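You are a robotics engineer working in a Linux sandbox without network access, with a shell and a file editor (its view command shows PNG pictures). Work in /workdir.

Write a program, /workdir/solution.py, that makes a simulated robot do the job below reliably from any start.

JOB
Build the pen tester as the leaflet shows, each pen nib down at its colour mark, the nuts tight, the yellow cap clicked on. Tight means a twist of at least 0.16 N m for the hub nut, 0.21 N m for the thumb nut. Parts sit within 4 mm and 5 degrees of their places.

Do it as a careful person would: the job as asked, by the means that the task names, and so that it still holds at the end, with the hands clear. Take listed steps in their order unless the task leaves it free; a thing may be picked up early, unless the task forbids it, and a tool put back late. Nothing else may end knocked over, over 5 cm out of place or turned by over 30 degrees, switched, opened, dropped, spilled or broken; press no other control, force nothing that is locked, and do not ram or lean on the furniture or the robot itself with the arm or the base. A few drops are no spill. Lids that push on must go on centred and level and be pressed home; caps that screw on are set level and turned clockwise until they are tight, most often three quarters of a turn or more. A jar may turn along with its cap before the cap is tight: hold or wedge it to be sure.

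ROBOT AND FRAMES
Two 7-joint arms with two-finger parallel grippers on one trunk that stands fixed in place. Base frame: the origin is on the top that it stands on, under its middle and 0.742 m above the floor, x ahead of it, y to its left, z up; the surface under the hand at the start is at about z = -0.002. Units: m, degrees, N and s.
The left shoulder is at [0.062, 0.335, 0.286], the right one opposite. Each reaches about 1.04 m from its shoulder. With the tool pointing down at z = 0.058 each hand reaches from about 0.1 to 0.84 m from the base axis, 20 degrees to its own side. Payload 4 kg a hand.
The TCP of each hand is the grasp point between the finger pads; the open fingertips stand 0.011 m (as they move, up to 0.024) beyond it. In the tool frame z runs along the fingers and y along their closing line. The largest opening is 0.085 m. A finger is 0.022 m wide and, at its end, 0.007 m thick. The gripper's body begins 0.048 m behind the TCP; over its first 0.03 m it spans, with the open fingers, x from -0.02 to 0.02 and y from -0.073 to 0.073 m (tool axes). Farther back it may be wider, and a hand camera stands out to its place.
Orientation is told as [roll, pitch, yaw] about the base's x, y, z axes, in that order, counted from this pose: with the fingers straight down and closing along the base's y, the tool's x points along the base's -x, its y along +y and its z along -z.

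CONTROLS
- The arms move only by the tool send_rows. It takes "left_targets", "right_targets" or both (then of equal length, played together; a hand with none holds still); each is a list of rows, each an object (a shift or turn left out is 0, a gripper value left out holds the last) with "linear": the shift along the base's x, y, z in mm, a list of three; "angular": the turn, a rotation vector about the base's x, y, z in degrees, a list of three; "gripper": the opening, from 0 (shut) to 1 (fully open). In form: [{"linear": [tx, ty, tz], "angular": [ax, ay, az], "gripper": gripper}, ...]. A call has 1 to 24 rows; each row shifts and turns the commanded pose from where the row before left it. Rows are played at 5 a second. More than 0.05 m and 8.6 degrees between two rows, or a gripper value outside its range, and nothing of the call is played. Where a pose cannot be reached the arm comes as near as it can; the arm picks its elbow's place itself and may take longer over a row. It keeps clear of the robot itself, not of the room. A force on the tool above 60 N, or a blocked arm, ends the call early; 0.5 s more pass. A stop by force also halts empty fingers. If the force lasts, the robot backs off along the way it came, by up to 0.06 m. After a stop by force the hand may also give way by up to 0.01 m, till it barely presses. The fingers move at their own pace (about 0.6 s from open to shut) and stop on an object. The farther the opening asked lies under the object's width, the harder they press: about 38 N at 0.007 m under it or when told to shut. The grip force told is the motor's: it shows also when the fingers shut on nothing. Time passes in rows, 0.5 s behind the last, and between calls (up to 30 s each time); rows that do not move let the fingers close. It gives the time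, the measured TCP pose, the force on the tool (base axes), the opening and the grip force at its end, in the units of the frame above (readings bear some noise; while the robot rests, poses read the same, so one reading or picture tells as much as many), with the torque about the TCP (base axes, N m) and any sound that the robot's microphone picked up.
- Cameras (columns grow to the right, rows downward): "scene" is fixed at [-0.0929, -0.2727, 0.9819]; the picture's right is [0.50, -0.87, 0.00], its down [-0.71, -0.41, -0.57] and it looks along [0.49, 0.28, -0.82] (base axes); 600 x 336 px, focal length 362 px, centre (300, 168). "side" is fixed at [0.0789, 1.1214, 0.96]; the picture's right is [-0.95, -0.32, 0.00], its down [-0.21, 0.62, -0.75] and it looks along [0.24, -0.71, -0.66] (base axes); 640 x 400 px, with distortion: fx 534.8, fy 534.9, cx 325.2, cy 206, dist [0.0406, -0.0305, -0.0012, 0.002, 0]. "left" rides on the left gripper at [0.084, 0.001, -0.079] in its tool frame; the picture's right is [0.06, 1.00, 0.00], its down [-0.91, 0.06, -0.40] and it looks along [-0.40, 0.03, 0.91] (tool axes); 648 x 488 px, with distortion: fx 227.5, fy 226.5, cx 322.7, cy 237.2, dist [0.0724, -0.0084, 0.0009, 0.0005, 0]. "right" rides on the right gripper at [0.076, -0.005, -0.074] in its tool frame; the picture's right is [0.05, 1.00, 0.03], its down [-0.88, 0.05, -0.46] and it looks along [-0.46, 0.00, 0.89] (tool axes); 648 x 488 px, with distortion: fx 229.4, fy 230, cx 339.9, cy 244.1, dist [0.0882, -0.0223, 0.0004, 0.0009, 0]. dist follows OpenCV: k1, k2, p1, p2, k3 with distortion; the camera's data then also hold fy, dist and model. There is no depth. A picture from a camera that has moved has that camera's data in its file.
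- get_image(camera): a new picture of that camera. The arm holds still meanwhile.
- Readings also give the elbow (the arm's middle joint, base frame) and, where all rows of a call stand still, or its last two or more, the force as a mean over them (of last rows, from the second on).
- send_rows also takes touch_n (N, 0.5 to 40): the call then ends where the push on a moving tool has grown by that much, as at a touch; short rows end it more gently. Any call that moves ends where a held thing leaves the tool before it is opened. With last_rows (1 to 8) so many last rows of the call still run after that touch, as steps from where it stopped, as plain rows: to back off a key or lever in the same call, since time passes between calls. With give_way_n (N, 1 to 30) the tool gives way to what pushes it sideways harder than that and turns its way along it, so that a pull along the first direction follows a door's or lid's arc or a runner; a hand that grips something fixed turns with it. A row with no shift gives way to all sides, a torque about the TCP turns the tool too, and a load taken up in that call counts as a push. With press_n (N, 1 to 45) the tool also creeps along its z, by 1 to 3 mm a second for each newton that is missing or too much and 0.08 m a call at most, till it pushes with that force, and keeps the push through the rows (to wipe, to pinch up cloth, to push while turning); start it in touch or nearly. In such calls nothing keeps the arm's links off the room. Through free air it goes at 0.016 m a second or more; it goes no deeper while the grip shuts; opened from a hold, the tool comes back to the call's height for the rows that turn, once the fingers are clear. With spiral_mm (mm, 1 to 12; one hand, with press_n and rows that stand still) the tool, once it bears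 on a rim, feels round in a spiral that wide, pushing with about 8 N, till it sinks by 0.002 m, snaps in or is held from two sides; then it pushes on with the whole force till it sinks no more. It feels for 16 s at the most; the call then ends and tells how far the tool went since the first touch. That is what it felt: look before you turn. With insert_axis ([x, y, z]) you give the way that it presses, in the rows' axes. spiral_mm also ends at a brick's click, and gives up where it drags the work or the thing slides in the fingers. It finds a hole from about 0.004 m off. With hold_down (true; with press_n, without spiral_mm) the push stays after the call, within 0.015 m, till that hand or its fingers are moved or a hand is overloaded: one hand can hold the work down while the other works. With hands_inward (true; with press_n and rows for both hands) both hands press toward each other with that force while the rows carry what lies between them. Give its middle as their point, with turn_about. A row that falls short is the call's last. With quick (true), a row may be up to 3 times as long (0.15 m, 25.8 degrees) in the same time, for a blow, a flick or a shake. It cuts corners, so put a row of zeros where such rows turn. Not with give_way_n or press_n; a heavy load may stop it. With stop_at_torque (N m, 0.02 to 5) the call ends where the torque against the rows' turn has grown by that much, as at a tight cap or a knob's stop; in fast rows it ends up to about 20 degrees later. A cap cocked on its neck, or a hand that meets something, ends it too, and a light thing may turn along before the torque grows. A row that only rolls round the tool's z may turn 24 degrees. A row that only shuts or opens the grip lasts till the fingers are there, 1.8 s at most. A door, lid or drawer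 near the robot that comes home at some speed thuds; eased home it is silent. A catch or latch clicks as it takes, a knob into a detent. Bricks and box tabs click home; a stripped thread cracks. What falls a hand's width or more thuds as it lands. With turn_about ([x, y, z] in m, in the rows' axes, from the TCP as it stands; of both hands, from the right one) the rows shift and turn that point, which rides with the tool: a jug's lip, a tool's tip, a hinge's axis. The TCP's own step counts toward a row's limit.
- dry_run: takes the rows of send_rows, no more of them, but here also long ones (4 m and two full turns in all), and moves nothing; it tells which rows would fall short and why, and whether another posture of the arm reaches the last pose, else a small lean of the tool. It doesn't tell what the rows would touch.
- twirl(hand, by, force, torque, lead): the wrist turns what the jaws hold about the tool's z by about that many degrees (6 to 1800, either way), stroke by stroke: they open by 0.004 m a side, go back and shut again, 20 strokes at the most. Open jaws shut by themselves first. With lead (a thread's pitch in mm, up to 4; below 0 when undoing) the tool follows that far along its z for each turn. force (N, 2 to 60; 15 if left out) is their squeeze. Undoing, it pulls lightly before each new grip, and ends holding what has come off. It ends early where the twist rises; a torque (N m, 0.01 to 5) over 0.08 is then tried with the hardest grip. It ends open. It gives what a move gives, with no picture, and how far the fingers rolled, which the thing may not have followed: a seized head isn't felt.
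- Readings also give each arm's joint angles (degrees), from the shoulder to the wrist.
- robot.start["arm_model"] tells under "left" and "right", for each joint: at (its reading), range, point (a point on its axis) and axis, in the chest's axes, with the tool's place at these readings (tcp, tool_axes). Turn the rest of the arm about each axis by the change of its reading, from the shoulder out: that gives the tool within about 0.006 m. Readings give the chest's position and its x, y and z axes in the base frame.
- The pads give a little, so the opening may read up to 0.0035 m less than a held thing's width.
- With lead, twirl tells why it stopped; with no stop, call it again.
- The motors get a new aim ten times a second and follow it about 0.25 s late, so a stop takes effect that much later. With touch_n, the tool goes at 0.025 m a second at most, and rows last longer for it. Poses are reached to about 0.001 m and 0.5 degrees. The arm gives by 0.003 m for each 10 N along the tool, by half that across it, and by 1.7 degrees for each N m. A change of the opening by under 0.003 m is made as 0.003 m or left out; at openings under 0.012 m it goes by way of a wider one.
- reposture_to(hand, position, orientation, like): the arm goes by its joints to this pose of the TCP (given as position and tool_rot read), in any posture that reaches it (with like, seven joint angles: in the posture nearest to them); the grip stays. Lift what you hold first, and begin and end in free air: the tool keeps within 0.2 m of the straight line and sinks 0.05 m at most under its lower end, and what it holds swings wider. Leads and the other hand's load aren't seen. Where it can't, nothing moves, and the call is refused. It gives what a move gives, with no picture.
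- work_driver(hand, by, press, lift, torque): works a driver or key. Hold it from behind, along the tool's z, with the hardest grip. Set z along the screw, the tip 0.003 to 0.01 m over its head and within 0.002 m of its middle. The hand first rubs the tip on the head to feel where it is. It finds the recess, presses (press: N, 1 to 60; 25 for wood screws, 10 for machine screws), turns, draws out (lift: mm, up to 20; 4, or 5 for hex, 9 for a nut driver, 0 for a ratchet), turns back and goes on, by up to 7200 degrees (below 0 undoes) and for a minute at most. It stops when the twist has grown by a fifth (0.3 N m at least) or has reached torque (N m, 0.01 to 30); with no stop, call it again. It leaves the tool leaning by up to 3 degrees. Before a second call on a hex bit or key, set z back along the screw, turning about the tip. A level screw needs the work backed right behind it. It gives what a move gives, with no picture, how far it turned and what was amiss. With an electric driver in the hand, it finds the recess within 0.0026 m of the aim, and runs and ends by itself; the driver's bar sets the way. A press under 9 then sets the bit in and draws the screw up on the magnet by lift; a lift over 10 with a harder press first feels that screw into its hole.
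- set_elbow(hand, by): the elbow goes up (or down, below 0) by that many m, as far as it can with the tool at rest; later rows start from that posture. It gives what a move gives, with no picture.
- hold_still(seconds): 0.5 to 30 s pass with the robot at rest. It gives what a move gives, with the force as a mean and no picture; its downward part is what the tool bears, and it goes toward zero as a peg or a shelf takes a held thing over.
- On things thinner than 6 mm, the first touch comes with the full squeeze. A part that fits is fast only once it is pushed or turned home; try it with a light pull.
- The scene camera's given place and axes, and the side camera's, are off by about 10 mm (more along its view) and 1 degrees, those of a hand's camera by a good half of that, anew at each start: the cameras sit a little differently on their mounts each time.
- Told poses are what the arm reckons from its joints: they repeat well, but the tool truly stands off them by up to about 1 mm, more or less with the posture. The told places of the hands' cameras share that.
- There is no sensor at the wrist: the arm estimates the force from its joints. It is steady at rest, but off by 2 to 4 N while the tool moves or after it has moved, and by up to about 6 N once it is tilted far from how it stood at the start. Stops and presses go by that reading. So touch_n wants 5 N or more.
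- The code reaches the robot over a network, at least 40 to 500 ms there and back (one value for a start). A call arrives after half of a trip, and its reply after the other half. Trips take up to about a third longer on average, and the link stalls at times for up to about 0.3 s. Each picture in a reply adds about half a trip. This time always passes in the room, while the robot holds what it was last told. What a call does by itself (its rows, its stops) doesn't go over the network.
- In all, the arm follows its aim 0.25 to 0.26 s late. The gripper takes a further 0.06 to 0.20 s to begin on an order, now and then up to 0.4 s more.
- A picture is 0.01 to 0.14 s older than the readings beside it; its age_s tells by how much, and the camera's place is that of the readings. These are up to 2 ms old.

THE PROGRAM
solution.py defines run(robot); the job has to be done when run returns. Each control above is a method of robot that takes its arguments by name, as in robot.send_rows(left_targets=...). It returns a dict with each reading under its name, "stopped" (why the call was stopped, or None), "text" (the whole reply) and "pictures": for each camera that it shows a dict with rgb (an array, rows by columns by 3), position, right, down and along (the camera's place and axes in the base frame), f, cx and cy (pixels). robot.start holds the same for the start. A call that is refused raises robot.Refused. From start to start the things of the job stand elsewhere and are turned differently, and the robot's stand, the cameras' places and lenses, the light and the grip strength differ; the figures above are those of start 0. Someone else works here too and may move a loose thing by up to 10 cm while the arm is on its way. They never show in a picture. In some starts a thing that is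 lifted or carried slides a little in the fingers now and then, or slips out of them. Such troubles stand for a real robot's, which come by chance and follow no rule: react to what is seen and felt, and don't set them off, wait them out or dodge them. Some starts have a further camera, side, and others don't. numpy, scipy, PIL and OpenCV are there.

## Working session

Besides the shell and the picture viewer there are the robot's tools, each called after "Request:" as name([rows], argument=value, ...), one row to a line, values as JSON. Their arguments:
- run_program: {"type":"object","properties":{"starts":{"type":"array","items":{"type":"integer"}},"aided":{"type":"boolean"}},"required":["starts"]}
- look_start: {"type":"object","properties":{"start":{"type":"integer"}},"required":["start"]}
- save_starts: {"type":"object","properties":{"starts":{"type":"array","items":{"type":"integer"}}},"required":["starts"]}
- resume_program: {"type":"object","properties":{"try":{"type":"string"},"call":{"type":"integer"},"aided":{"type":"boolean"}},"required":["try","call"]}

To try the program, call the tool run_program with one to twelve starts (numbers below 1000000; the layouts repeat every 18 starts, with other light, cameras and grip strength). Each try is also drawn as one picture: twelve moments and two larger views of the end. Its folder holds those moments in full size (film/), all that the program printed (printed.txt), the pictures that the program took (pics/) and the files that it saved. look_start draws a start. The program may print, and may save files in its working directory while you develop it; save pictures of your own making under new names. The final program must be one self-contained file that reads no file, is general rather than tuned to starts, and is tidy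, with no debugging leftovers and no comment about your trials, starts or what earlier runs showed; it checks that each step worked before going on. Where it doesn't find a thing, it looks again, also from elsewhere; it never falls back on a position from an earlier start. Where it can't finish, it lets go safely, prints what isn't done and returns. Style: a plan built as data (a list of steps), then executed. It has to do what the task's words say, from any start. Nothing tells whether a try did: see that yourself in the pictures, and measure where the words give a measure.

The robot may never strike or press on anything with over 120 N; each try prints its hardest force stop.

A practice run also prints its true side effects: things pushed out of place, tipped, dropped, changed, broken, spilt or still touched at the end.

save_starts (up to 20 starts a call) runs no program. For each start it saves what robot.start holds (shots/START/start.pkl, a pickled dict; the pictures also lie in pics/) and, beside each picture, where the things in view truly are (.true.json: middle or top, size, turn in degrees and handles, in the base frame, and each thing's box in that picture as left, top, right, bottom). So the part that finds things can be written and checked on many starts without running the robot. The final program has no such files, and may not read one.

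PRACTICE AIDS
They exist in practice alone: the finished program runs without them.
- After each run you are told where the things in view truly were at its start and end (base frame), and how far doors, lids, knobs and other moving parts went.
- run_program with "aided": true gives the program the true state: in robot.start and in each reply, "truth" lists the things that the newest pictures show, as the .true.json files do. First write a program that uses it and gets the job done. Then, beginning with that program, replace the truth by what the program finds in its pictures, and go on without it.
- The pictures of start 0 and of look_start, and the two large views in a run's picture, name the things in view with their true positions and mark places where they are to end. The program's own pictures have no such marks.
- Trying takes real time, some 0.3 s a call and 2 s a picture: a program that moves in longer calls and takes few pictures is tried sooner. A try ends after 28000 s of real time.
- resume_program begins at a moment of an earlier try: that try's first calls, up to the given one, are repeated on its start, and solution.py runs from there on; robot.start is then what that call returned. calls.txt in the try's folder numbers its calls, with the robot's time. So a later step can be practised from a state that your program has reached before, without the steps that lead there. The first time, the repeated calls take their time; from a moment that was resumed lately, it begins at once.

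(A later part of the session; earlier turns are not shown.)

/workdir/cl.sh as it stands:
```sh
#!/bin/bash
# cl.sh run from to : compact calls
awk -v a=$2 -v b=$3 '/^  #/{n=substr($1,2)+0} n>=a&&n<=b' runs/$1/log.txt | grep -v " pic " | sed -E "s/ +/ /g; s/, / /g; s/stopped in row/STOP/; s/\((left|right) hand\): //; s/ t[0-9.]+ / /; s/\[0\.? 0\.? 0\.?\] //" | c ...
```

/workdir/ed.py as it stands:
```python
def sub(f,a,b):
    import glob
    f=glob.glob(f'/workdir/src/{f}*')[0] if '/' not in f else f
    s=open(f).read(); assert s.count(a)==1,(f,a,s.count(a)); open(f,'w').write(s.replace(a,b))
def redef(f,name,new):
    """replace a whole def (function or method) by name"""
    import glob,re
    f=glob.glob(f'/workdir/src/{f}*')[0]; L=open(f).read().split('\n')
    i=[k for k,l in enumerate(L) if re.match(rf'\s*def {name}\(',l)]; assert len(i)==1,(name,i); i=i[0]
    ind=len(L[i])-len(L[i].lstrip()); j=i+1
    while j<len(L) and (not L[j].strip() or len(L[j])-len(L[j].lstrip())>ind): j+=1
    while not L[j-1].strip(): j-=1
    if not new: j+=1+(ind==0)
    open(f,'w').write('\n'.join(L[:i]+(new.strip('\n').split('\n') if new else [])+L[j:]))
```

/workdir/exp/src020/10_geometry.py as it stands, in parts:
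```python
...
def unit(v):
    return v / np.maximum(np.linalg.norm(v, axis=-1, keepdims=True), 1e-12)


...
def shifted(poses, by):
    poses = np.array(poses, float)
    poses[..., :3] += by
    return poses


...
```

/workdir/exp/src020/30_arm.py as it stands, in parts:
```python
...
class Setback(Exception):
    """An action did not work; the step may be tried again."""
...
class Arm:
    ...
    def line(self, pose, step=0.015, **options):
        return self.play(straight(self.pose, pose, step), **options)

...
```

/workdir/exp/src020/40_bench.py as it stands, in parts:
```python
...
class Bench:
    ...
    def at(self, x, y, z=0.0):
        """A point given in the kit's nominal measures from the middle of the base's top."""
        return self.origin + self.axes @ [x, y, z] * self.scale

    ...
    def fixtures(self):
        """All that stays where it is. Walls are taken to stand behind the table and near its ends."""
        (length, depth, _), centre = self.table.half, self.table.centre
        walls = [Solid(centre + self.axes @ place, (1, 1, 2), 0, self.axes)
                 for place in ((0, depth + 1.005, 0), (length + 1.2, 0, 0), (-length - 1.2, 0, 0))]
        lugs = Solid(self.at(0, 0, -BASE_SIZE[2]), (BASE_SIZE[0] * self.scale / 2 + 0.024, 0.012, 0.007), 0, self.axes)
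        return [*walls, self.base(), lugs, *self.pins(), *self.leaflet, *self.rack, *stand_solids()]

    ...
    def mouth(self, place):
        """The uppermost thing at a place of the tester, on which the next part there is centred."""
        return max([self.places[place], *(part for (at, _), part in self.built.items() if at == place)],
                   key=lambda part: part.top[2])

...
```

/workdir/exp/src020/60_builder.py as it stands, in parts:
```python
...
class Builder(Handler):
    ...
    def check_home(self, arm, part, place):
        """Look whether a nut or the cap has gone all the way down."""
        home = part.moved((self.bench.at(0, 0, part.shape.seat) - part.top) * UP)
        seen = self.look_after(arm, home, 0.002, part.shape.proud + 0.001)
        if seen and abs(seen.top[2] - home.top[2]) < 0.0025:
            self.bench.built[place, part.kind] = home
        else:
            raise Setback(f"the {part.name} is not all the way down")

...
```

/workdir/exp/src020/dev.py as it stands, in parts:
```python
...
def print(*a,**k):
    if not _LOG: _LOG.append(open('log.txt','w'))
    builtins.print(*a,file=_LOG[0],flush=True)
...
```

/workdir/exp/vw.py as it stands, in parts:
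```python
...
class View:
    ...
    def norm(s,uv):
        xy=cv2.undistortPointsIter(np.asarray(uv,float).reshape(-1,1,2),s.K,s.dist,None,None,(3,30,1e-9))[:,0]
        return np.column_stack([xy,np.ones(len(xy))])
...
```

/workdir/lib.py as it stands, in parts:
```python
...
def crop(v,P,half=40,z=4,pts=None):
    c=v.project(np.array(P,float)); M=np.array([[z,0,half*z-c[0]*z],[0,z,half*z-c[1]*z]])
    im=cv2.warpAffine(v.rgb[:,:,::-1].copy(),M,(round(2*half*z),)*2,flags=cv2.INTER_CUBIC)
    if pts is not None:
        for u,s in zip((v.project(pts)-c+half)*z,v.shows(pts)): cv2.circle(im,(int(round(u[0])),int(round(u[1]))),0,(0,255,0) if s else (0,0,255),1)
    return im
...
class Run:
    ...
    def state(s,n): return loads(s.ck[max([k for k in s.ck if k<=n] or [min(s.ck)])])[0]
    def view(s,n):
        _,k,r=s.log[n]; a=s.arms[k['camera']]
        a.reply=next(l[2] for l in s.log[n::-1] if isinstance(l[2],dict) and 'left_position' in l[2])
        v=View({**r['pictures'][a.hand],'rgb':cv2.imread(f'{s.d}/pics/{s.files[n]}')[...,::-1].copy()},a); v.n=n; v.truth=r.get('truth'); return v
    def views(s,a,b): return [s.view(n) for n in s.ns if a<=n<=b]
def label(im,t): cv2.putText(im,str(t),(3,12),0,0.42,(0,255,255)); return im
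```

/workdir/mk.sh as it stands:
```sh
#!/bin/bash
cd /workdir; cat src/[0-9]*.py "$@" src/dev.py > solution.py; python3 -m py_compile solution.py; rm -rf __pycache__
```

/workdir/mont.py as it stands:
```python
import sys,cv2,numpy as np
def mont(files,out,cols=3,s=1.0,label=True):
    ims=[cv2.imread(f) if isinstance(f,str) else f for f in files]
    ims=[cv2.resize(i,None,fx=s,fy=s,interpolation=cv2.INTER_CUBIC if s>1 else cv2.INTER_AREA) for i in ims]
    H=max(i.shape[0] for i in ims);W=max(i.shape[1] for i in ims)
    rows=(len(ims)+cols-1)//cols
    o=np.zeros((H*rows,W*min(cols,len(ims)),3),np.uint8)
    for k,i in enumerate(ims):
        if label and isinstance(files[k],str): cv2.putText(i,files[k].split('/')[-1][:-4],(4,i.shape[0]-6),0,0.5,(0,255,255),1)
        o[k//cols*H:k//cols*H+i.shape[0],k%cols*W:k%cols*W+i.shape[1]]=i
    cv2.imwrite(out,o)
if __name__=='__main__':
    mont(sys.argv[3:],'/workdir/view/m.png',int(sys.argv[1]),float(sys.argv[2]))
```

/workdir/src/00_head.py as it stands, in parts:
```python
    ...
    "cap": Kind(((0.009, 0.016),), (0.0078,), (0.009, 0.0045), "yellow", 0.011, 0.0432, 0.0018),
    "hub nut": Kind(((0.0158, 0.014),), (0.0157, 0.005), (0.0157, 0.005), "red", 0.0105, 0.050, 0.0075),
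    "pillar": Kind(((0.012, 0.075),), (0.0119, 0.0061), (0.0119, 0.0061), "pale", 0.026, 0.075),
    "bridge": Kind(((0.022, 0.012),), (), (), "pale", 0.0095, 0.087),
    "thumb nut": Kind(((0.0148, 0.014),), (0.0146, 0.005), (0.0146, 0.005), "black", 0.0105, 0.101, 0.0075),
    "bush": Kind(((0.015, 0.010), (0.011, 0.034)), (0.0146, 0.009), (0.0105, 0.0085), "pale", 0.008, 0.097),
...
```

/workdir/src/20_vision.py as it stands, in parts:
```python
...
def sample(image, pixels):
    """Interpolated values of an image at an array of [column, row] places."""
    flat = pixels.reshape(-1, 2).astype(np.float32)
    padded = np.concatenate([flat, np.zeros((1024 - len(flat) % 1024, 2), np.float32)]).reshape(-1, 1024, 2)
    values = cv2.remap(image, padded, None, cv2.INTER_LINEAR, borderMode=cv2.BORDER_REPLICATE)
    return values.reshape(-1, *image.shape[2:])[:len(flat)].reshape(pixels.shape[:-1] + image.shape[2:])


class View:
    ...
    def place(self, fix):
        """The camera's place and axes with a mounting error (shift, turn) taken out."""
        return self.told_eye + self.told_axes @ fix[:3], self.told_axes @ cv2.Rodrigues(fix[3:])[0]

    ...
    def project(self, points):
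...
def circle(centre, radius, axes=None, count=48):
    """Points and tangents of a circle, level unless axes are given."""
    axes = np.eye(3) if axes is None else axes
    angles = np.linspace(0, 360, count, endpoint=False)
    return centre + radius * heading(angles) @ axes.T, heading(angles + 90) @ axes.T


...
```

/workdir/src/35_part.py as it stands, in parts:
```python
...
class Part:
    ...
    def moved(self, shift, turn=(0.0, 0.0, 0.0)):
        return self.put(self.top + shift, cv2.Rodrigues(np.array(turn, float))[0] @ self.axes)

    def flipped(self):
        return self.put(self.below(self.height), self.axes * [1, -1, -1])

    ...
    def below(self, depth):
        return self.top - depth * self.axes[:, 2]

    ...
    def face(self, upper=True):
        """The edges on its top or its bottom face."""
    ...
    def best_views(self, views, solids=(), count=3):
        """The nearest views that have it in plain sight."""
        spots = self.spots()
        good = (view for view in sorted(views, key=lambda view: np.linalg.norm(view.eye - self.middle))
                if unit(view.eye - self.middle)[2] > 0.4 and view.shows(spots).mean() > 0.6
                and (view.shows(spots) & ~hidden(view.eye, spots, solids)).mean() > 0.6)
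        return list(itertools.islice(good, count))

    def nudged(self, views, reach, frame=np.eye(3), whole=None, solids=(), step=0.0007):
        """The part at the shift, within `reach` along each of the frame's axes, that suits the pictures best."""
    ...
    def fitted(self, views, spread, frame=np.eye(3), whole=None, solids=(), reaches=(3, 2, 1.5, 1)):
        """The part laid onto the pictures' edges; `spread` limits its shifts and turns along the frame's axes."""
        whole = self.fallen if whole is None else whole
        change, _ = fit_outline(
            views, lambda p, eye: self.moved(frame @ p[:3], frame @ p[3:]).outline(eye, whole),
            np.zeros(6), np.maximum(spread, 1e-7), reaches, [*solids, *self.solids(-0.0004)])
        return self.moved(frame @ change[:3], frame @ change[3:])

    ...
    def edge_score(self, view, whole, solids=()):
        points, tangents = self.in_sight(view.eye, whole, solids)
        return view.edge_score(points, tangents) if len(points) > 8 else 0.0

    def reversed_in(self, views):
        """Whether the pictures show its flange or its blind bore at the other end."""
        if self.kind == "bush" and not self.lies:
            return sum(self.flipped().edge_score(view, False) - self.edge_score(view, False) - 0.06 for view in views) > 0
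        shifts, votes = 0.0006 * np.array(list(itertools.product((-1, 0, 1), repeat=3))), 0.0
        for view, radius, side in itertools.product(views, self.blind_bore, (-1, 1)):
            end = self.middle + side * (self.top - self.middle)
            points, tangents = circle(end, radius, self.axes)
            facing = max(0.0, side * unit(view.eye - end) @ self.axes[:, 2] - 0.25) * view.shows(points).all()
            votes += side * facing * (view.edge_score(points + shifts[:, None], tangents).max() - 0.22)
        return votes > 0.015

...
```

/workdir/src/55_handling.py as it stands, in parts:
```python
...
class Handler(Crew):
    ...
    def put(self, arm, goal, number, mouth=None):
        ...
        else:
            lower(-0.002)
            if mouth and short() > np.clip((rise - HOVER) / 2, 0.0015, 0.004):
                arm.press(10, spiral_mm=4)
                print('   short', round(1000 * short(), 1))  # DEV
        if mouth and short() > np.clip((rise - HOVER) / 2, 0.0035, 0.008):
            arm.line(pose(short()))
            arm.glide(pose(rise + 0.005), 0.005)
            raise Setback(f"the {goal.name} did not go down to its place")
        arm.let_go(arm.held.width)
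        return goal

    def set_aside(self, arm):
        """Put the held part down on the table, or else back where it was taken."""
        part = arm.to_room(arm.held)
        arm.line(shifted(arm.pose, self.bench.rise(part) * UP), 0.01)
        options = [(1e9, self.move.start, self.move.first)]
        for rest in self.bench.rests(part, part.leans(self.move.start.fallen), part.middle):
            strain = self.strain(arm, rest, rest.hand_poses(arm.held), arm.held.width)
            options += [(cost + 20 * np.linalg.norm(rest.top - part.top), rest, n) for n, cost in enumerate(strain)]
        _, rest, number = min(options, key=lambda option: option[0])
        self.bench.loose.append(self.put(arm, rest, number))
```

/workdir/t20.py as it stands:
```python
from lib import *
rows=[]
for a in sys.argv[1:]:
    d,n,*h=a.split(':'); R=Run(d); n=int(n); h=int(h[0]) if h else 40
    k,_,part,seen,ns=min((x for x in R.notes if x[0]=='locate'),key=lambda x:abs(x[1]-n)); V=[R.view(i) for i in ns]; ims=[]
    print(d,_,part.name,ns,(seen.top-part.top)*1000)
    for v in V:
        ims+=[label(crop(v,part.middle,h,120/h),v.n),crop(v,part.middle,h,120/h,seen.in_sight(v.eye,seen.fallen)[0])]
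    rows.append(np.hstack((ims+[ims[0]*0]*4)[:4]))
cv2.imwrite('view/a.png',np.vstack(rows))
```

```bash
cd /workdir; cat fin.py; python3 fin.py 021_start78 021_start87 021_start89 021_start79 2>&1 | cut -c1-200; grep -B1 "not all the way" runs/021_start78/log.txt | grep locate; grep -B1 "read_marks" runs/021_start78/log.txt | grep locate; python3 t20.py 021_start78:545:60 021_start78:618:60; ./cl.sh 021_start78 760 763 330 | sed -E 's/F\[[^]]*\] M[^ ]* //'; ./cl.sh 021_start78 808 815 300 | sed -E 's/ q\[[^]]*\]//'
```

```text
"""end state from the last aided pictures: offsets (mm) of the fitted parts from their places"""
from lib import *
for d in sys.argv[1:]:
    R=Run(d); B=R.state(1e9).bench; out={}
    for (place,kind),p in B.built.items():
        x=dict(PINS).get(place) or (min((x for x,_ in BRIDGE_HOLES),key=lambda x:np.linalg.norm((B.at(x,0)-p.top)[:2])),0)
        for n in R.ns[::-1]:
            T=[t for t in R.log[n][2].get('truth') or [] if NAME.get(t['name'])==kind and np.linalg.norm(t['centre']-p.middle)<0.018]
            if T: out.setdefault(kind,[]).append('%.1f/%d'%(1000*np.linalg.norm((T[0]['centre']-B.at(*x[:2]))[:2]),T[0]['tilt'])); break
    print(d,*(k[:3]+' '+' '.join(v) for k,v in out.items()))
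021_start78 bea 1.1/0 whe 0.6/0 pla 1.1/0 cap 0.5/0 pil 1.4/0 0.8/0 bri 1.1/0 bus 0.9/0 1.5/0 0.7/0 pen 0.9/1 1.5/1 1.6/1 wei 2.8/1 3.6/1 2.1/1
021_start87 bea 1.3/0 whe 1.9/0 pla 1.3/0 cap 1.9/0 pil 1.1/0 1.5/0 bri 1.7/0 bus 1.9/0 1.7/0 1.8/0 pen 1.9/2 1.7/1 1.8/2 wei 3.3/2 0.8/1 2.2/2
021_start89 bea 1.2/0 whe 0.5/0 pla 0.2/0 cap 0.5/0 pil 1.0/0 1.0/0 bri 0.2/0 bus 0.9/0 1.2/0 0.4/0 pen 0.9/2 0.9/0 0.4/1 wei 3.0/2 1.8/0 1.6/1
021_start79 bea 0.7/0 whe 0.4/0 pla 0.6/0 cap 0.4/0 pil 0.4/0 0.2/0 bri 0.8/0 bus 0.2/0 0.8/0 1.5/0 pen 1.1/0 0.8/1 1.0/1 wei 1.6/0 2.1/1 2.1/1
   locate thumb nut [ 0.8 -0.2  2.6] 0.38
   locate thumb nut [0.6 0.1 2.7] 0.38
   locate thumb nut [0.7 0.1 3.1] 0.39
   locate thumb nut [0.7 0.2 3.1] 0.37
   locate thumb nut [ 0.8 -0.   2.4] 0.4
021_start78 545 thumb nut [543, 545] [ 0.7794 -0.1705  2.6273]
021_start78 618 thumb nut [616, 618] [0.6528 0.1188 3.106 ]
 #760 r 2 [ 14. -17. 22.1] -> [0.192 0.5698 0.0542] [-0.3 58.6 -90.9] w0.0279 g35.1 q[62 82 -49 54 -58 -14 107] 
 #761 r 1 [ 13.4 -17.3 22.2] -> [0.2049 0.5529 0.0766] [0.1 52.6 -89.7] w0.0279 g34.9 q[60 77 -48 54 -95 -17 142] 
 #762 reposture_to REFUSED it found no way there; nothing moved
 #763 r 4 [ 42.3 -67.6 67.7] -> [0.2407 0.5033 0.1384] [0.1 34.5 -87.2] w0.0279 g34.8 q[59 83 -94 38 -89 -64 175] ['right hand out of reach approached as far as the arm can: row 3 (row 3: joint 7 at its end (1 is at the shoulder); short by 0.005 m and 1.0 degrees)']
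fit bush at the blue mark: the arm was stopped on its way
===== Step(action='fit' part='bush' place='blue mark') try 2 call 763
 locate hole [-0.1 -0.1 -0. ] 0.4
 grip ('TRUE' [0.3 0.5 -0.3] 0)
 #809 l 6 [ 7.2 79.5 -30. ] -> [0.3651 0.353 0.1727] [-0.1 0.2 -95.0] F[0.3 -1.6 -0.1] M0.01 w0.0285 g34.4 
 grip ('TRUE' [0.6 -0.0 -0.0] 0)
 #811 l 2 [ 0. 0. -7.] -> [0.364 0.3531 0.165] [-0.2 0.2 -95.0] F[0.6 -2.1 0.8] M0.07 w0.0285 g34.5 
 #812 l 9 [ 0.4 -0.4 -29.9] {'touch_n': 8} -> [0.3647 0.3525 0.1594] [0.3 0.5 -95.5] F[-0.2 0.1 1.8] M0.05 w0.0285 g34.3 ["STOP 5 the force on the tool changed by as much as was asked; the commanded pose now lies on the row's line as far along as the tool got"]
 short 22.2
 #813 l 5 {'press_n': 10 'spiral_mm': 4} -> [0.3638 0.3517 0.1501] [0.6 0.2 -95.5] F[1.9 0.5 1.8] M0.12 w0.0285 g35.1 ['the left tool went since the first touch: [-0.0008 -0.0007 -0.009]' 'STOP 5 it sank and bears again or is held from two sides']
 short 13.0
 #814 l 1 [0.6 1. 0. ] -> [0.3641 0.3519 0.15] [-0.1 0.1 -95.6] F[0.4 -3.1 1.2] M0.09 w0.0285 g35.2 
 #815 l 6 [ 0. 0. 27.1] -> [0.3645 0.3524 0.1773] [-0.1 0.3 -95.5] F[0.6 -0.5 -0.7] M-0.11 w0.0285 g34.8 
fit bush at the red mark: the bush did not go down to its place
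===== Step(action='fit' part='bush' place='red mark') try 1 call 815
```

View /workdir/view/a.png

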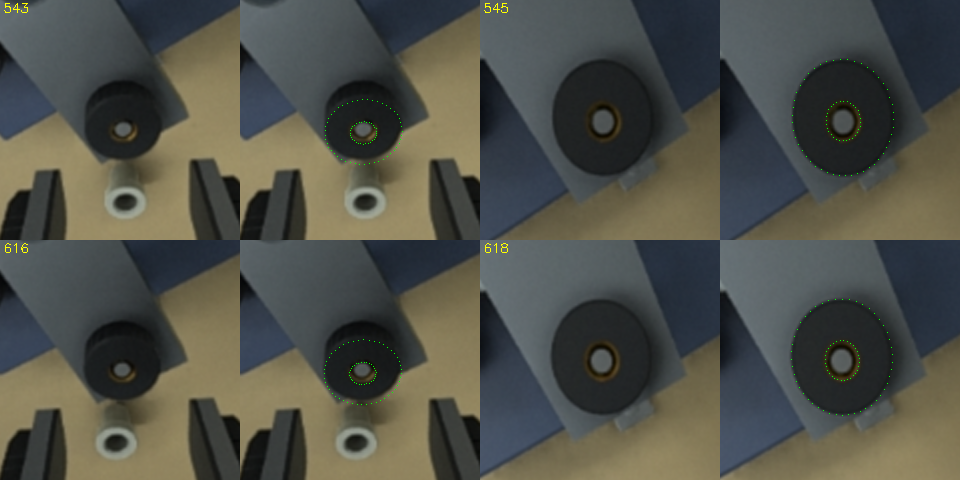

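```bash
cd /workdir && cat > t28.py <<'E'
from lib import *
import collections
D=collections.defaultdict(list); S=[]
for d in sorted(os.listdir('runs')):
    if d[:3] not in('017','020','021') or not os.path.exists(f'runs/{d}/notes.pkl'): continue
    R=Run(d); B=R.state(1e9).bench
    for k,n,part,seen,ns in R.notes:
        if k=='locate' and part.kind in('thumb nut','hub nut','cap') and len(ns)==2 and abs(part.top[2]-B.at(0,0,part.shape.seat)[2])<1e-6:
            V=[R.view(i) for i in ns]; S.append((d,n)); v=V[1]
            p=part.nudged([v],(0.003,0.003,0)).fitted([v],[.001,.001,0,0,0,0])
            rs=np.arange(0.003,0.018,0.0001); sc=np.array([np.linalg.norm(sample(v.smooth,v.project(circle(p.top,(r+.0002)*B.scale)[0]))-sample(v.smooth,v.project(circle(p.top,(r-.0002)*B.scale)[0])),axis=1).mean() for r in rs])
            D[part.kind].append((1000*(seen.top-part.top)[2],1000*rs[:35][sc[:35].argmax()],1000*rs[35:][sc[35:].argmax()],*sc))
for k,a in D.items():
    a=np.array(a); m=a[:,3:].mean(0); print(k,len(a),np.percentile(a[:,:3],[0,10,50,90,100],axis=0).T.round(1).tolist(),[(round(1000*float(rs[i]),1),round(float(m[i]))) for i in range(1,len(m)-1) if m[i]>m[i-1] and m[i]>m[i+1] and m[i]>4])
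pickle.dump(S,open('cache/home.pkl','wb'))
E
python3 t28.py;  ./cl.sh 021_start78 705 800 200 | grep -E "MOVE|locate|short|cand.*True True|total" | cut -c1-120
```

```text
cap 22 [[-0.9, -0.7, 0.0, 0.8, 1.2], [6.4, 6.4, 6.4, 6.4, 6.4], [8.0, 8.1, 12.5, 13.9, 16.2]] [(8.1, 17), (13.2, 19)]
hub nut 21 [[-1.0, -0.5, 0.2, 0.7, 1.1], [3.0, 3.0, 3.0, 3.0, 3.1], [15.8, 15.8, 15.8, 15.9, 15.9]] [(4.5, 31), (15.8, 34)]
thumb nut 46 [[-1.0, -0.5, 0.5, 2.4, 3.1], [3.0, 3.0, 3.0, 3.1, 3.6], [14.6, 14.6, 14.7, 14.8, 15.2]] [(4.5, 16), (14.7, 29), (17.3, 4)]
 short 4.0
 move total 27.6
 MOVE right [ 0.273 0.0562 0.0441 -170. 0. ] 0 [ 0.35 0.2183 0.1379 -125.23 0. ] 0
 locate bush [-1. -0.3 -0. ] 0.51
 locate bush [ 0.3 -0.7 0. ] 0.6
 locate hole [-0.2 1.2 -0. ] 0.42
 short 0.2
 locate bush [ 0.4 -0. 1.6] 0.56
 move total 94.0
 MOVE left [ 0.1792 0.6372 0.027 -90. -15. ] 80 [ 0.3086 0.8325 0.0402 -150. 65. ] 0
 locate bush [-0. 0.2 0. ] 0.01
 cand bush 0.44 [0.1791 0.6206 0.0085] 80 True True
 move total 80.5
 MOVE right [ 0.1785 0.5877 0.0206 -91.0689 65. ] 80 [ 0.3616 0.3099 0.1399 94.77 -15. ] 0
 locate bush [-0.4 -0. -0. ] 0.4
 locate bush [-0.1 0. 0. ] 0.42
 short 3.0
 move total 36.3
 MOVE right [ 0.1363 0.1629 0.0448 -170. -5. ] 0 [ 0.3613 0.318 0.1387 84.77 -5. ] 0
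 locate bush [0.4 2.9 0. ] 0.43
 locate bush [ 0. -0.1 0. ] 0.58
 locate hole [-0.5 2.6 0. ] 0.46
 short -0.1
 locate bush [ 0.2 -1.4 1.9] 0.59
 move total 30.4
 MOVE left [ 0.2957 0.6688 0.0439 -70. 0. ] 0 [ 0.3645 0.3523 0.1379 -95.23 0. ] 0
 locate bush [-0.1 0.1 0. ] 0.68
```

```bash
cd /workdir && grep "cand bush" runs/021_start78/log.txt | head -7; ./cl.sh 021_start78 675 706 200 | grep -E "MOVE|locate|short|total|grip|: the" | cut -c1-120; python3 - <<'E'
from lib import *
R=Run('021_start78'); last=None
for n in R.ns:
    T=[(t['centre'],t['tilt']) for t in R.log[n][2].get('truth') or [] if t['name']=='guide bush' and np.linalg.norm(np.array(t['centre'][:2])-[0.224,0.386])<0.12]
    if T and T!=last and n<720: print(n,T); last=T
E
```

```text
   cand bush 0.67 [0.2769 0.0569 0.0116] 0 True True
   cand bush 0.66 [0.2957 0.6688 0.0115] 0 True True
   cand bush 0.67 [0.2238 0.3861 0.0115] 180 True True
   cand bush 0.43 [0.2767 0.0567 0.0115] 180 False False
   cand bush 0.36 [ 0.537  -0.0345  0.0115] 0 False False
   cand bush 0.4 [0.224  0.3861 0.0115] 180 False False
   cand bush 0.4 [0.2959 0.6689 0.0115] 180 False False
 locate thumb nut [ 0.8 -0. 2.4] 0.4
 move total 204.9
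 MOVE right [ 0.2187 0.3772 0.0235 60. -35. ] 180 [ 0.1792 0.5978 0.0165 -90. 65. ] 80
 locate bush [ 0.6 0.5 -0. ] 0.22
 locate bush [-1.1 -1.1 -0. ] 0.21
 grip ('TRUE' [-0.1 -0.5 -1.0] 100)
5 [([0.224, 0.386, 0.012], 0)]
```

```bash
cd /workdir && python3 - <<'E'
from lib import *
R=Run('021_start78'); n=min(R.ck); B=R.state(n).bench; V=R.views(0,n)
p=[p for p in B.loose if p.kind=='bush' and p.lean>100][0].flipped()
bv=p.best_views(V,B.fixtures()); bv+=R.views(676,690)[-2:]
print([(v.n,round(np.linalg.norm(v.eye-p.top),2),round(p.edge_score(v,False),2),round(p.flipped().edge_score(v,False),2)) for v in bv])
print([(n,t['centre'],t['tilt']) for n in R.ns if n<700 for t in R.log[n][2].get('truth') or [] if t['name']=='guide bush' and abs(t['centre'][1]-.386)<.03][-3:])
cv2.imwrite('view/a.png',np.hstack([label(crop(v,p.middle,32,3,p.face()[0]),v.n) for v in bv]))
E
```

```text
[(115, np.float64(0.2), np.float64(0.62), np.float64(0.59)), (97, np.float64(0.31), np.float64(0.71), np.float64(0.76)), (100, np.float64(0.32), np.float64(0.64), np.float64(0.74)), (682, np.float64(0.35), np.float64(0.0), np.float64(0.0)), (685, np.float64(0.24), np.float64(0.0), np.float64(0.0))]
[(685, [0.224, 0.386, 0.012], 0), (693, [0.224, 0.386, 0.012], 0), (695, [0.224, 0.386, 0.012], 0)]
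```

View /workdir/view/a.png

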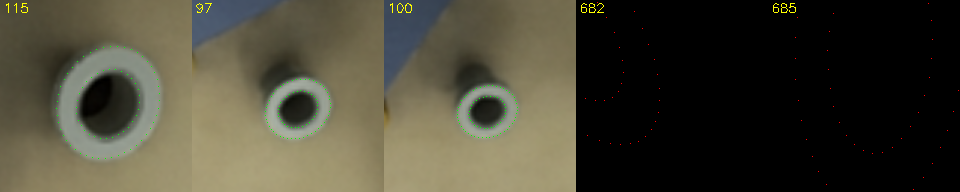

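```bash
cd /workdir && cat > t21.py <<'E'
from lib import *
out=[]
def rim(p,V):
    c=p.below(0 if p.lean<90 else p.height); return float(np.mean([v.edge_score(*circle(c,p.shape.top[0]*p.scale)) for v in V]))
for d in sorted(os.listdir('runs')):
    if d[:3] not in('018','019','020','021') or not os.path.exists(f'runs/{d}/notes.pkl'): continue
    R=Run(d); last=-9
    for k,n,part,seen,ns in R.notes:
        if k=='locate' and part.kind=='bush' and not part.lies and len(ns)==1 and n>last+8:
            last=n; V=[R.view(i) for i in ns]; T=[t for t in V[0].truth or [] if t['name']=='guide bush' and np.linalg.norm(t['centre']-seen.middle)<0.008]
            if not T: continue
            t=round(T[0]['tilt']/20)*20; out.append((t,'near',rim(seen,V+R.views(n+1,n+8)[:1])))
            W=R.views(0,min(R.ck)) if t==0 else R.views(max(k for k in R.ck if k<n),n-1)
            W=[v for v in W if any(x['name']=='guide bush' and np.linalg.norm(x['centre']-seen.middle)<0.004 for x in v.truth or [])]
            bv=seen.best_views(W,R.state(n).bench.fixtures())
            if len(bv)>1:
                up=seen.flipped() if seen.lean>90 else seen
                out.append((t,'far',rim(up.fitted(bv,[.002,.002,.0002,0,0,0]),bv)))
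for k in sorted({o[:2] for o in out}): a=[o[2] for o in out if o[:2]==k]; print(k,len(a),np.percentile(a,[0,5,50,95,100]).round(2))
E
python3 t21.py
```

```text
(0, 'far') 67 [0.47 0.54 0.67 0.75 0.8 ]
(0, 'near') 140 [0.34 0.43 0.6  0.69 0.77]
(180, 'far') 8 [0.01 0.03 0.21 0.37 0.37]
(180, 'near') 8 [0.05 0.07 0.13 0.17 0.18]
```

```bash
cd /workdir && python3 - <<'E'
from ed import *
sub('35','''            return sum(self.flipped().edge_score(view, False) - self.edge_score(view, False) - 0.06 for view in views) > 0
''','''            rim = circle(self.below(self.height * self.fallen), self.shape.top[0] * self.scale)
            flange_up = np.mean([view.edge_score(*rim) for view in views])
            return flange_up > 0.42 if self.fallen else flange_up < 0.24
''')
sub('00','(0.0157, 0.005), (0.0157, 0.005), "red"','(0.0158, 0.005), (0.0158, 0.005), "red"')
sub('00','(0.0146, 0.005), (0.0146, 0.005)','(0.0147, 0.005), (0.0147, 0.005)')
sub('60','abs(seen.top[2] - home.top[2]) < 0.0025','abs(seen.top[2] - home.top[2]) < 0.0035')
sub('55','''            raise Setback(f"the {goal.name} did not go down to its place")
''','''            raise Setback(f"the {goal.name} did not go down to its place")
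        if mouth and mouth.shape.sway:
            goal = self.set_upright(arm, goal)
''')
sub('55','''    def set_aside(self, arm):''','''    def set_upright(self, arm, weight):
        """Draw the held weight, and with it the leaning pen that it sits on, over the middle of the pen's hole."""
        back = min(((place.top - weight.top) * [1, 1, 0] for place in self.bench.places.values()), key=np.linalg.norm)
        back = unit(back) * min(np.linalg.norm(back), 0.003)
        print('   back', (1000 * back).round(1))  # DEV
        arm.line(shifted(arm.pose, back), 0.001)
        return weight.moved(back)

    def set_aside(self, arm):''')
E
./mk.sh; cat res.py
```

```text
"""res.py RUN CALL : build solution.py that resumes from that checkpoint"""
import sys,pickle,zlib,base64,os
ck=pickle.load(open(f'runs/{sys.argv[1]}/ckpt.pkl','rb'))
open('/tmp/state.py','w').write(f"STATE={base64.b64encode(zlib.compress(ck[int(sys.argv[2])]))!r}\n"+''.join(a+'\n' for a in sys.argv[3:]))
os.system('./mk.sh /tmp/state.py')
```

Request:
run_program(starts=[60,93,91,90,92,95,69,71], aided=true)

```text
start 60: the program ran to its end; ended at 1514 s after 753 calls; force stops 0; side effects: none; picture: runs/022_start60/film.png
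truly, at the start (base frame, m): drive wheel middle [0.541, -0.032, 0.008], turned -72.0 degrees; thrust bearing middle [0.453, -0.158, 0.001], turned -9.0 degrees; test plate middle [0.07, 0.523, 0.007], turned 6.0 degrees; pillar middle [0.359, -0.099, 0.032], turned 14.0 degrees; pillar middle [0.409, -0.247, 0.032], turned 112.0 degrees; pen bridge middle [0.156, 0.01, 0.001], turned -108.0 degrees; guide bush middle [0.277, 0.057, 0.012], turned 48.0 degrees; test pen middle [0.502, 0.587, 0.066], turned -95.0 degrees; pen weight middle [0.37, 0.739, 0.007], turned 127.0 degrees; guide bush middle [0.295, 0.669, 0.012], turned 115.0 degrees; test pen middle [0.497, 0.534, 0.066], turned -95.0 degrees; pen weight middle [0.454, 0.103, 0.007], turned 115.0 degrees; guide bush middle [0.224, 0.386, 0.012], turned -180.0 degrees; test pen middle [0.507, 0.639, 0.066], turned -95.0 degrees; pen weight middle [0.363, -0.206, 0.007], turned -94.0 degrees; shaft cap middle [0.265, 0.422, 0.003], turned 93.0 degrees
truly, at the end (base frame, m): drive wheel middle [0.283, 0.204, 0.042], turned -17.0 degrees; thrust bearing middle [0.357, 0.279, 0.035], turned -4.0 degrees; test plate middle [0.357, 0.279, 0.052], turned -79.0 degrees; pillar middle [0.368, 0.398, 0.065], turned 100.0 degrees; pillar middle [0.346, 0.16, 0.065], turned -163.0 degrees; pen bridge middle [0.357, 0.28, 0.107], turned -96.0 degrees; guide bush middle [0.36, 0.317, 0.106], turned 77.0 degrees; test pen middle [0.365, 0.353, 0.112], turned -120.0 degrees; pen weight middle [0.361, 0.315, 0.176], turned 20.0 degrees; guide bush middle [0.364, 0.354, 0.106], turned 100.0 degrees; test pen middle [0.361, 0.317, 0.112], turned -111.0 degrees; pen weight middle [0.353, 0.222, 0.176], turned 120.0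 degrees; guide bush middle [0.352, 0.223, 0.106], turned 167.0 degrees; test pen middle [0.352, 0.223, 0.112], turned -132.0 degrees; pen weight middle [0.366, 0.353, 0.176], turned -10.0 degrees; shaft cap middle [0.283, 0.204, 0.063], turned 29.0 degrees
#543 fit bush at the green mark: the fingers did not get hold of the bush
#588 fit bush at the blue mark: the bush did not go down to its place
BUILT
real 1701 cpu 116

start 93: the program ran to its end; ended at 1578 s after 716 calls; force stops 0; side effects: none; picture: runs/022_start93/film.png
truly, at the start (base frame, m): drive wheel middle [0.324, 0.025, 0.01], turned -153.0 degrees; thrust bearing middle [0.39, -0.021, 0.003], turned -128.0 degrees; test plate middle [0.229, 0.521, 0.009], turned 43.0 degrees; pillar middle [0.448, 0.015, 0.037], turned 69.0 degrees; pillar middle [0.288, 0.063, 0.037], turned 157.0 degrees; pen bridge middle [0.168, 0.008, 0.003], turned -94.0 degrees; guide bush middle [0.497, 0.674, 0.015], turned -78.0 degrees; test pen middle [0.458, 0.57, 0.076], turned -92.0 degrees; pen weight middle [0.163, 0.213, 0.009], turned 79.0 degrees; guide bush middle [0.306, 0.804, 0.015], turned -106.0 degrees; test pen middle [0.455, 0.511, 0.076], turned -92.0 degrees; pen weight middle [-0.002, 0.104, 0.009], turned 150.0 degrees; guide bush middle [0.306, -0.228, 0.015], turned 48.0 degrees; test pen middle [0.46, 0.629, 0.076], turned -92.0 degrees; pen weight middle [0.055, 0.6, 0.009], turned 101.0 degrees; shaft cap middle [0.476, 0.191, 0.005], turned 130.0 degrees
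truly, at the end (base frame, m): drive wheel middle [0.248, 0.166, 0.048], turned -96.0 degrees; thrust bearing middle [0.327, 0.256, 0.041], turned -58.0 degrees; test plate middle [0.327, 0.255, 0.06], turned -79.0 degrees; pillar middle [0.321, 0.121, 0.075], turned 45.0 degrees; pillar middle [0.333, 0.39, 0.075], turned -175.0 degrees; pen bridge middle [0.327, 0.256, 0.121], turned -93.0 degrees; guide bush middle [0.324, 0.193, 0.12], turned -151.0 degrees; test pen middle [0.331, 0.34, 0.127], turned -95.0 degrees; pen weight middle [0.326, 0.194, 0.199], turned 47.0 degrees; guide bush middle [0.331, 0.34, 0.12], turned -109.0 degrees; test pen middle [0.33, 0.299, 0.128], turned -114.0 degrees; pen weight middle [0.332, 0.3, 0.199], turned 3.0 degrees; guide bush middle [0.33, 0.299, 0.12], turned 86.0 degrees; test pen middle [0.325, 0.193, 0.128], turned 155.0 degrees; pen weight middle [0.331, 0.342, 0.199], turned -68.0 degrees; shaft cap middle [0.248, 0.166, 0.072], turned 118.0 degrees
#161 fit plate at the spindle: the plate is no longer where it was
BUILT
real 1638 cpu 114

start 91: the program ran to its end; ended at 1684 s after 726 calls; force stops 0; side effects: none; picture: runs/022_start91/film.png
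truly, at the start (base frame, m): drive wheel middle [0.363, 0.503, 0.01], turned -149.0 degrees; thrust bearing middle [0.307, 0.066, 0.003], turned -165.0 degrees; test plate middle [0.222, 0.506, 0.009], turned 26.0 degrees; pillar middle [0.238, -0.166, 0.034], turned -133.0 degrees; pillar middle [0.595, -0.049, 0.034], turned -169.0 degrees; pen bridge middle [0.125, 0.096, 0.003], turned -96.0 degrees; guide bush middle [0.194, 0.711, 0.014], turned 60.0 degrees; test pen middle [0.418, 0.582, 0.07], turned -88.0 degrees; pen weight middle [0.182, 0.289, 0.009], turned 97.0 degrees; guide bush middle [0.601, -0.116, 0.014], turned -75.0 degrees; test pen middle [0.419, 0.528, 0.07], turned -88.0 degrees; pen weight middle [0.249, 0.051, 0.009], turned -81.0 degrees; guide bush middle [0.466, -0.236, 0.014], turned 149.0 degrees; test pen middle [0.416, 0.636, 0.07], turned -88.0 degrees; pen weight middle [0.388, -0.073, 0.009], turned -83.0 degrees; shaft cap middle [0.119, -0.129, 0.005], turned 93.0 degrees
truly, at the end (base frame, m): drive wheel middle [0.244, 0.174, 0.045], turned -18.0 degrees; thrust bearing middle [0.311, 0.261, 0.038], turned 176.0 degrees; test plate middle [0.311, 0.261, 0.055], turned -32.0 degrees; pillar middle [0.314, 0.138, 0.069], turned -102.0 degrees; pillar middle [0.308, 0.384, 0.069], turned -178.0 degrees; pen bridge middle [0.311, 0.261, 0.111], turned -88.0 degrees; guide bush middle [0.31, 0.3, 0.11], turned -79.0 degrees; test pen middle [0.309, 0.338, 0.117], turned -108.0 degrees; pen weight middle [0.314, 0.204, 0.183], turned 70.0 degrees; guide bush middle [0.313, 0.203, 0.11], turned 6.0 degrees; test pen middle [0.31, 0.301, 0.117], turned -157.0 degrees; pen weight middle [0.309, 0.302, 0.183], turned -70.0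 degrees; guide bush middle [0.309, 0.338, 0.11], turned 110.0 degrees; test pen middle [0.313, 0.203, 0.117], turned -148.0 degrees; pen weight middle [0.31, 0.339, 0.183], turned -62.0 degrees; shaft cap middle [0.244, 0.174, 0.066], turned 125.0 degrees
#189 fit cap at the shaft: the cap is the other way round
BUILT
real 1675 cpu 129

start 90: the program ran to its end; ended at 1755 s after 856 calls; force stops 0; side effects: none; picture: runs/022_start90/film.png
truly, at the start (base frame, m): drive wheel middle [0.336, -0.368, 0.011], turned -31.0 degrees; thrust bearing middle [0.119, 0.151, 0.004], turned -176.0 degrees; test plate middle [0.376, 0.463, 0.01], turned -101.0 degrees; pillar middle [0.505, 0.193, 0.034], turned -71.0 degrees; pillar middle [0.4, -0.375, 0.034], turned -108.0 degrees; pen bridge middle [0.183, -0.106, 0.004], turned 77.0 degrees; guide bush middle [0.341, -0.142, 0.014], turned -175.0 degrees; test pen middle [0.552, 0.435, 0.069], turned -104.0 degrees; pen weight middle [0.432, -0.29, 0.01], turned 49.0 degrees; guide bush middle [0.283, -0.193, 0.014], turned 103.0 degrees; test pen middle [0.539, 0.384, 0.069], turned -104.0 degrees; pen weight middle [0.272, -0.12, 0.01], turned 172.0 degrees; guide bush middle [0.691, 0.347, 0.014], turned 107.0 degrees; test pen middle [0.561, 0.487, 0.069], turned -104.0 degrees; pen weight middle [0.538, 0.219, 0.01], turned -175.0 degrees; shaft cap middle [0.216, 0.178, 0.006], turned -28.0 degrees
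truly, at the end (base frame, m): drive wheel middle [0.276, 0.088, 0.044], turned 75.0 degrees; thrust bearing middle [0.361, 0.152, 0.037], turned 160.0 degrees; test plate middle [0.362, 0.152, 0.055], turned -109.0 degrees; pillar middle [0.39, 0.269, 0.068], turned -45.0 degrees; pillar middle [0.332, 0.036, 0.068], turned 8.0 degrees; pen bridge middle [0.361, 0.153, 0.109], turned -104.0 degrees; guide bush middle [0.348, 0.098, 0.108], turned -131.0 degrees; test pen middle [0.379, 0.226, 0.115], turned -129.0 degrees; pen weight middle [0.379, 0.227, 0.179], turned 175.0 degrees; guide bush middle [0.371, 0.19, 0.108], turned -170.0 degrees; test pen middle [0.371, 0.191, 0.115], turned -113.0 degrees; pen weight middle [0.372, 0.192, 0.179], turned -131.0 degrees; guide bush middle [0.379, 0.226, 0.108], turned 122.0 degrees; test pen middle [0.348, 0.098, 0.115], turned 170.0 degrees; pen weight middle [0.351, 0.098, 0.179], turned 130.0 degrees; shaft cap middle [0.277, 0.089, 0.065], turned -37.0 degrees
#346 fit bridge at the spindle: the bridge slipped out of the fingers
#630 fit green pen at the green mark: the pen slipped out of the fingers
#675 fit green pen at the green mark: the green pen is no longer where it was
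#687 fit green pen at the green mark: the green pen is no longer where it was
#702 fit green pen at the green mark: the pen slipped out of the fingers
#779 fit weight at the green mark: the weight slipped out of the fingers
BUILT
real 1856 cpu 158

start 92: the program ran to its end; ended at 2114 s after 1231 calls; force stops 0; side effects: none; picture: runs/022_start92/film.png
truly, at the start (base frame, m): drive wheel middle [0.461, 0.003, 0.012], turned -7.0 degrees; thrust bearing middle [0.427, -0.138, 0.005], turned 96.0 degrees; test plate middle [0.111, 0.517, 0.011], turned -120.0 degrees; pillar middle [0.34, 0.105, 0.038], turned -3.0 degrees; pillar middle [0.44, 0.154, 0.038], turned -34.0 degrees; pen bridge middle [0.206, 0.005, 0.005], turned -98.0 degrees; guide bush middle [0.322, -0.083, 0.016], turned -111.0 degrees; test pen middle [0.468, 0.623, 0.078], turned -94.0 degrees; pen weight middle [0.178, 0.236, 0.011], turned 39.0 degrees; guide bush middle [0.572, 0.632, 0.016], turned -80.0 degrees; test pen middle [0.467, 0.563, 0.078], turned -94.0 degrees; pen weight middle [0.323, 0.554, 0.011], turned -17.0 degrees; guide bush middle [0.454, 0.842, 0.016], turned 123.0 degrees; test pen middle [0.472, 0.682, 0.078], turned -94.0 degrees; pen weight middle [0.103, -0.037, 0.011], turned 28.0 degrees; shaft cap middle [0.335, 0.044, 0.007], turned -107.0 degrees
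truly, at the end (base frame, m): drive wheel middle [0.248, 0.226, 0.05], turned 39.0 degrees; thrust bearing middle [0.331, 0.312, 0.042], turned 91.0 degrees; test plate middle [0.331, 0.312, 0.062], turned 171.0 degrees; pillar middle [0.32, 0.178, 0.076], turned 12.0 degrees; pillar middle [0.341, 0.447, 0.076], turned 31.0 degrees; pen bridge middle [0.33, 0.312, 0.123], turned -94.0 degrees; guide bush middle [0.334, 0.356, 0.122], turned -71.0 degrees; test pen middle [0.337, 0.396, 0.129], turned -127.0 degrees; pen weight middle [0.325, 0.247, 0.201], turned 14.0 degrees; guide bush middle [0.326, 0.249, 0.122], turned -93.0 degrees; test pen middle [0.334, 0.356, 0.129], turned -97.0 degrees; pen weight middle [0.336, 0.357, 0.201], turned -61.0 degrees; guide bush middle [0.337, 0.396, 0.122], turned 106.0 degrees; test pen middle [0.326, 0.248, 0.129], turned -97.0 degrees; pen weight middle [0.338, 0.397, 0.201], turned 125.0 degrees; shaft cap middle [0.248, 0.226, 0.073], turned -83.0 degrees
#78 fit bearing at the spindle: the bearing is no longer where it was
#609 tighten thumb nut at the right stud: the thumb nut did not get tight
#729 tighten thumb nut at the right stud: the thumb nut did not get tight
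#845 tighten thumb nut at the right stud: the thumb nut did not get tight
#992 tighten thumb nut at the right stud: the thumb nut did not get tight
BUILT
real 2975 cpu 84

start 95: the program ran to its end; ended at 1147 s after 482 calls; force stops 0; side effects: none; picture: runs/022_start95/film.png
truly, at the start (base frame, m): drive wheel middle [0.045, -0.098, 0.013], turned 20.0 degrees; thrust bearing middle [0.362, -0.127, 0.006], turned 1.0 degrees; test plate middle [0.244, 0.419, 0.012], turned -53.0 degrees; pillar middle [0.465, -0.176, 0.038], turned 146.0 degrees; pillar middle [0.412, -0.333, 0.038], turned -152.0 degrees; pen bridge middle [0.197, -0.263, 0.006], turned -85.0 degrees; guide bush middle [-0.001, 0.459, 0.017], turned -16.0 degrees; test pen middle [0.393, 0.415, 0.076], turned -85.0 degrees; pen weight middle [0.222, 0.554, 0.012], turned 88.0 degrees; guide bush middle [0.448, 0.029, 0.017], turned 100.0 degrees; test pen middle [0.398, 0.358, 0.076], turned -85.0 degrees; pen weight middle [0.327, -0.235, 0.012], turned 117.0 degrees; guide bush middle [0.153, 0.146, 0.017], turned -125.0 degrees; test pen middle [0.388, 0.472, 0.076], turned -85.0 degrees; pen weight middle [0.128, 0.217, 0.012], turned -48.0 degrees; shaft cap middle [0.267, -0.217, 0.008], turned -99.0 degrees
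truly, at the end (base frame, m): drive wheel middle [0.243, -0.007, 0.049], turned 76.0 degrees; thrust bearing middle [0.308, 0.088, 0.042], turned -23.0 degrees; test plate middle [0.307, 0.087, 0.061], turned -128.0 degrees; pillar middle [0.296, 0.217, 0.075], turned -179.0 degrees; pillar middle [0.319, -0.041, 0.075], turned -107.0 degrees; pen bridge middle [0.307, 0.088, 0.12], turned -85.0 degrees; guide bush middle [-0.001, 0.459, 0.017], turned -16.0 degrees; test pen middle [0.393, 0.415, 0.076], turned -85.0 degrees; pen weight middle [0.222, 0.554, 0.012], turned 88.0 degrees; guide bush middle [0.448, 0.029, 0.017], turned 100.0 degrees; test pen middle [0.398, 0.358, 0.076], turned -85.0 degrees; pen weight middle [0.327, -0.235, 0.012], turned 117.0 degrees; guide bush middle [0.153, 0.146, 0.017], turned -125.0 degrees; test pen middle [0.388, 0.472, 0.076], turned -85.0 degrees; pen weight middle [0.128, 0.217, 0.012], turned -48.0 degrees; shaft cap middle [0.243, -0.007, 0.072], turned -125.0 degrees
#478 fit thumb nut at the right stud: no hand can get at the thumb nut
#478 fit thumb nut at the right stud: no hand can get at the thumb nut
real 1101 cpu 130

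start 69: the program ran to its end; ended at 1540 s after 781 calls; force stops 0; side effects: none; picture: runs/022_start69/film.png
truly, at the start (base frame, m): drive wheel middle [0.186, -0.061, 0.009], turned 85.0 degrees; thrust bearing middle [0.268, -0.446, 0.002], turned 77.0 degrees; test plate middle [0.231, 0.153, 0.008], turned -76.0 degrees; pillar middle [0.401, -0.337, 0.031], turned -42.0 degrees; pillar middle [0.3, -0.392, 0.031], turned 109.0 degrees; pen bridge middle [0.04, -0.528, 0.002], turned -136.0 degrees; guide bush middle [0.409, -0.435, 0.012], turned -115.0 degrees; test pen middle [0.452, 0.085, 0.065], turned -98.0 degrees; pen weight middle [0.385, 0.251, 0.008], turned -154.0 degrees; guide bush middle [0.155, -0.515, 0.012], turned -127.0 degrees; test pen middle [0.445, 0.034, 0.065], turned -98.0 degrees; pen weight middle [0.408, -0.259, 0.008], turned 41.0 degrees; guide bush middle [0.332, 0.272, 0.012], turned 4.0 degrees; test pen middle [0.46, 0.135, 0.065], turned -98.0 degrees; pen weight middle [0.327, -0.747, 0.008], turned -163.0 degrees; shaft cap middle [0.139, -0.307, 0.004], turned 49.0 degrees
truly, at the end (base frame, m): drive wheel middle [0.216, -0.284, 0.041], turned 46.0 degrees; thrust bearing middle [0.291, -0.215, 0.035], turned 179.0 degrees; test plate middle [0.292, -0.215, 0.051], turned -74.0 degrees; pillar middle [0.308, -0.1, 0.064], turned 25.0 degrees; pillar middle [0.274, -0.33, 0.064], turned 113.0 degrees; pen bridge middle [0.291, -0.215, 0.104], turned -98.0 degrees; guide bush middle [0.283, -0.269, 0.103], turned -53.0 degrees; test pen middle [0.302, -0.143, 0.11], turned -127.0 degrees; pen weight middle [0.296, -0.176, 0.171], turned 109.0 degrees; guide bush middle [0.297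, -0.178, 0.103], turned -35.0 degrees; test pen middle [0.296, -0.178, 0.11], turned -117.0 degrees; pen weight middle [0.283, -0.268, 0.172], turned 23.0 degrees; guide bush middle [0.302, -0.143, 0.103], turned -4.0 degrees; test pen middle [0.283, -0.269, 0.11], turned -117.0 degrees; pen weight middle [0.303, -0.142, 0.171], turned 9.0 degrees; shaft cap middle [0.215, -0.284, 0.061], turned 91.0 degrees
#601 fit bush at the red mark: the bush slipped out of the fingers
#754 fit weight at the red mark: the arm was stopped on its way
BUILT
real 1542 cpu 112

start 71: the program ran to its end; ended at 1423 s after 745 calls; force stops 0; side effects: none; picture: runs/022_start71/film.png
truly, at the start (base frame, m): drive wheel middle [0.523, -0.32, 0.005], turned 169.0 degrees; thrust bearing middle [0.555, -0.75, -0.003], turned -165.0 degrees; test plate middle [0.261, 0.138, 0.004], turned -162.0 degrees; pillar middle [0.535, -0.579, 0.031], turned 167.0 degrees; pillar middle [0.369, -0.806, 0.031], turned -45.0 degrees; pen bridge middle [0.19, -0.681, -0.003], turned -124.0 degrees; guide bush middle [0.202, -0.158, 0.009], turned 91.0 degrees; test pen middle [0.417, 0.082, 0.069], turned -78.0 degrees; pen weight middle [0.128, 0.012, 0.004], turned -71.0 degrees; guide bush middle [0.175, -0.32, 0.009], turned 64.0 degrees; test pen middle [0.43, 0.025, 0.069], turned -78.0 degrees; pen weight middle [0.416, -0.666, 0.004], turned 20.0 degrees; guide bush middle [0.496, -0.157, 0.009], turned -153.0 degrees; test pen middle [0.404, 0.139, 0.069], turned -78.0 degrees; pen weight middle [0.156, -0.406, 0.004], turned -61.0 degrees; shaft cap middle [0.207, -0.239, -0.001], turned -95.0 degrees
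truly, at the end (base frame, m): drive wheel middle [0.319, -0.36, 0.042], turned 131.0 degrees; thrust bearing middle [0.372, -0.255, 0.035], turned -163.0 degrees; test plate middle [0.372, -0.255, 0.054], turned 111.0 degrees; pillar middle [0.344, -0.124, 0.068], turned -90.0 degrees; pillar middle [0.401, -0.384, 0.068], turned 28.0 degrees; pen bridge middle [0.372, -0.255, 0.114], turned -78.0 degrees; guide bush middle [0.364, -0.214, 0.113], turned 85.0 degrees; test pen middle [0.354, -0.173, 0.121], turned -103.0 degrees; pen weight middle [0.366, -0.215, 0.192], turned 41.0 degrees; guide bush middle [0.355, -0.174, 0.113], turned -53.0 degrees; test pen middle [0.364, -0.214, 0.121], turned -125.0 degrees; pen weight middle [0.354, -0.172, 0.192], turned 122.0 degrees; guide bush middle [0.386, -0.317, 0.113], turned -131.0 degrees; test pen middle [0.386, -0.317, 0.121], turned -95.0 degrees; pen weight middle [0.388, -0.319, 0.192], turned 1.0 degrees; shaft cap middle [0.319, -0.36, 0.065], turned -123.0 degrees
#92 fit bearing at the spindle: the bearing slipped out of the fingers
#128 fit wheel at the shaft: the wheel is no longer where it was
BUILT
real 1558 cpu 104
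```

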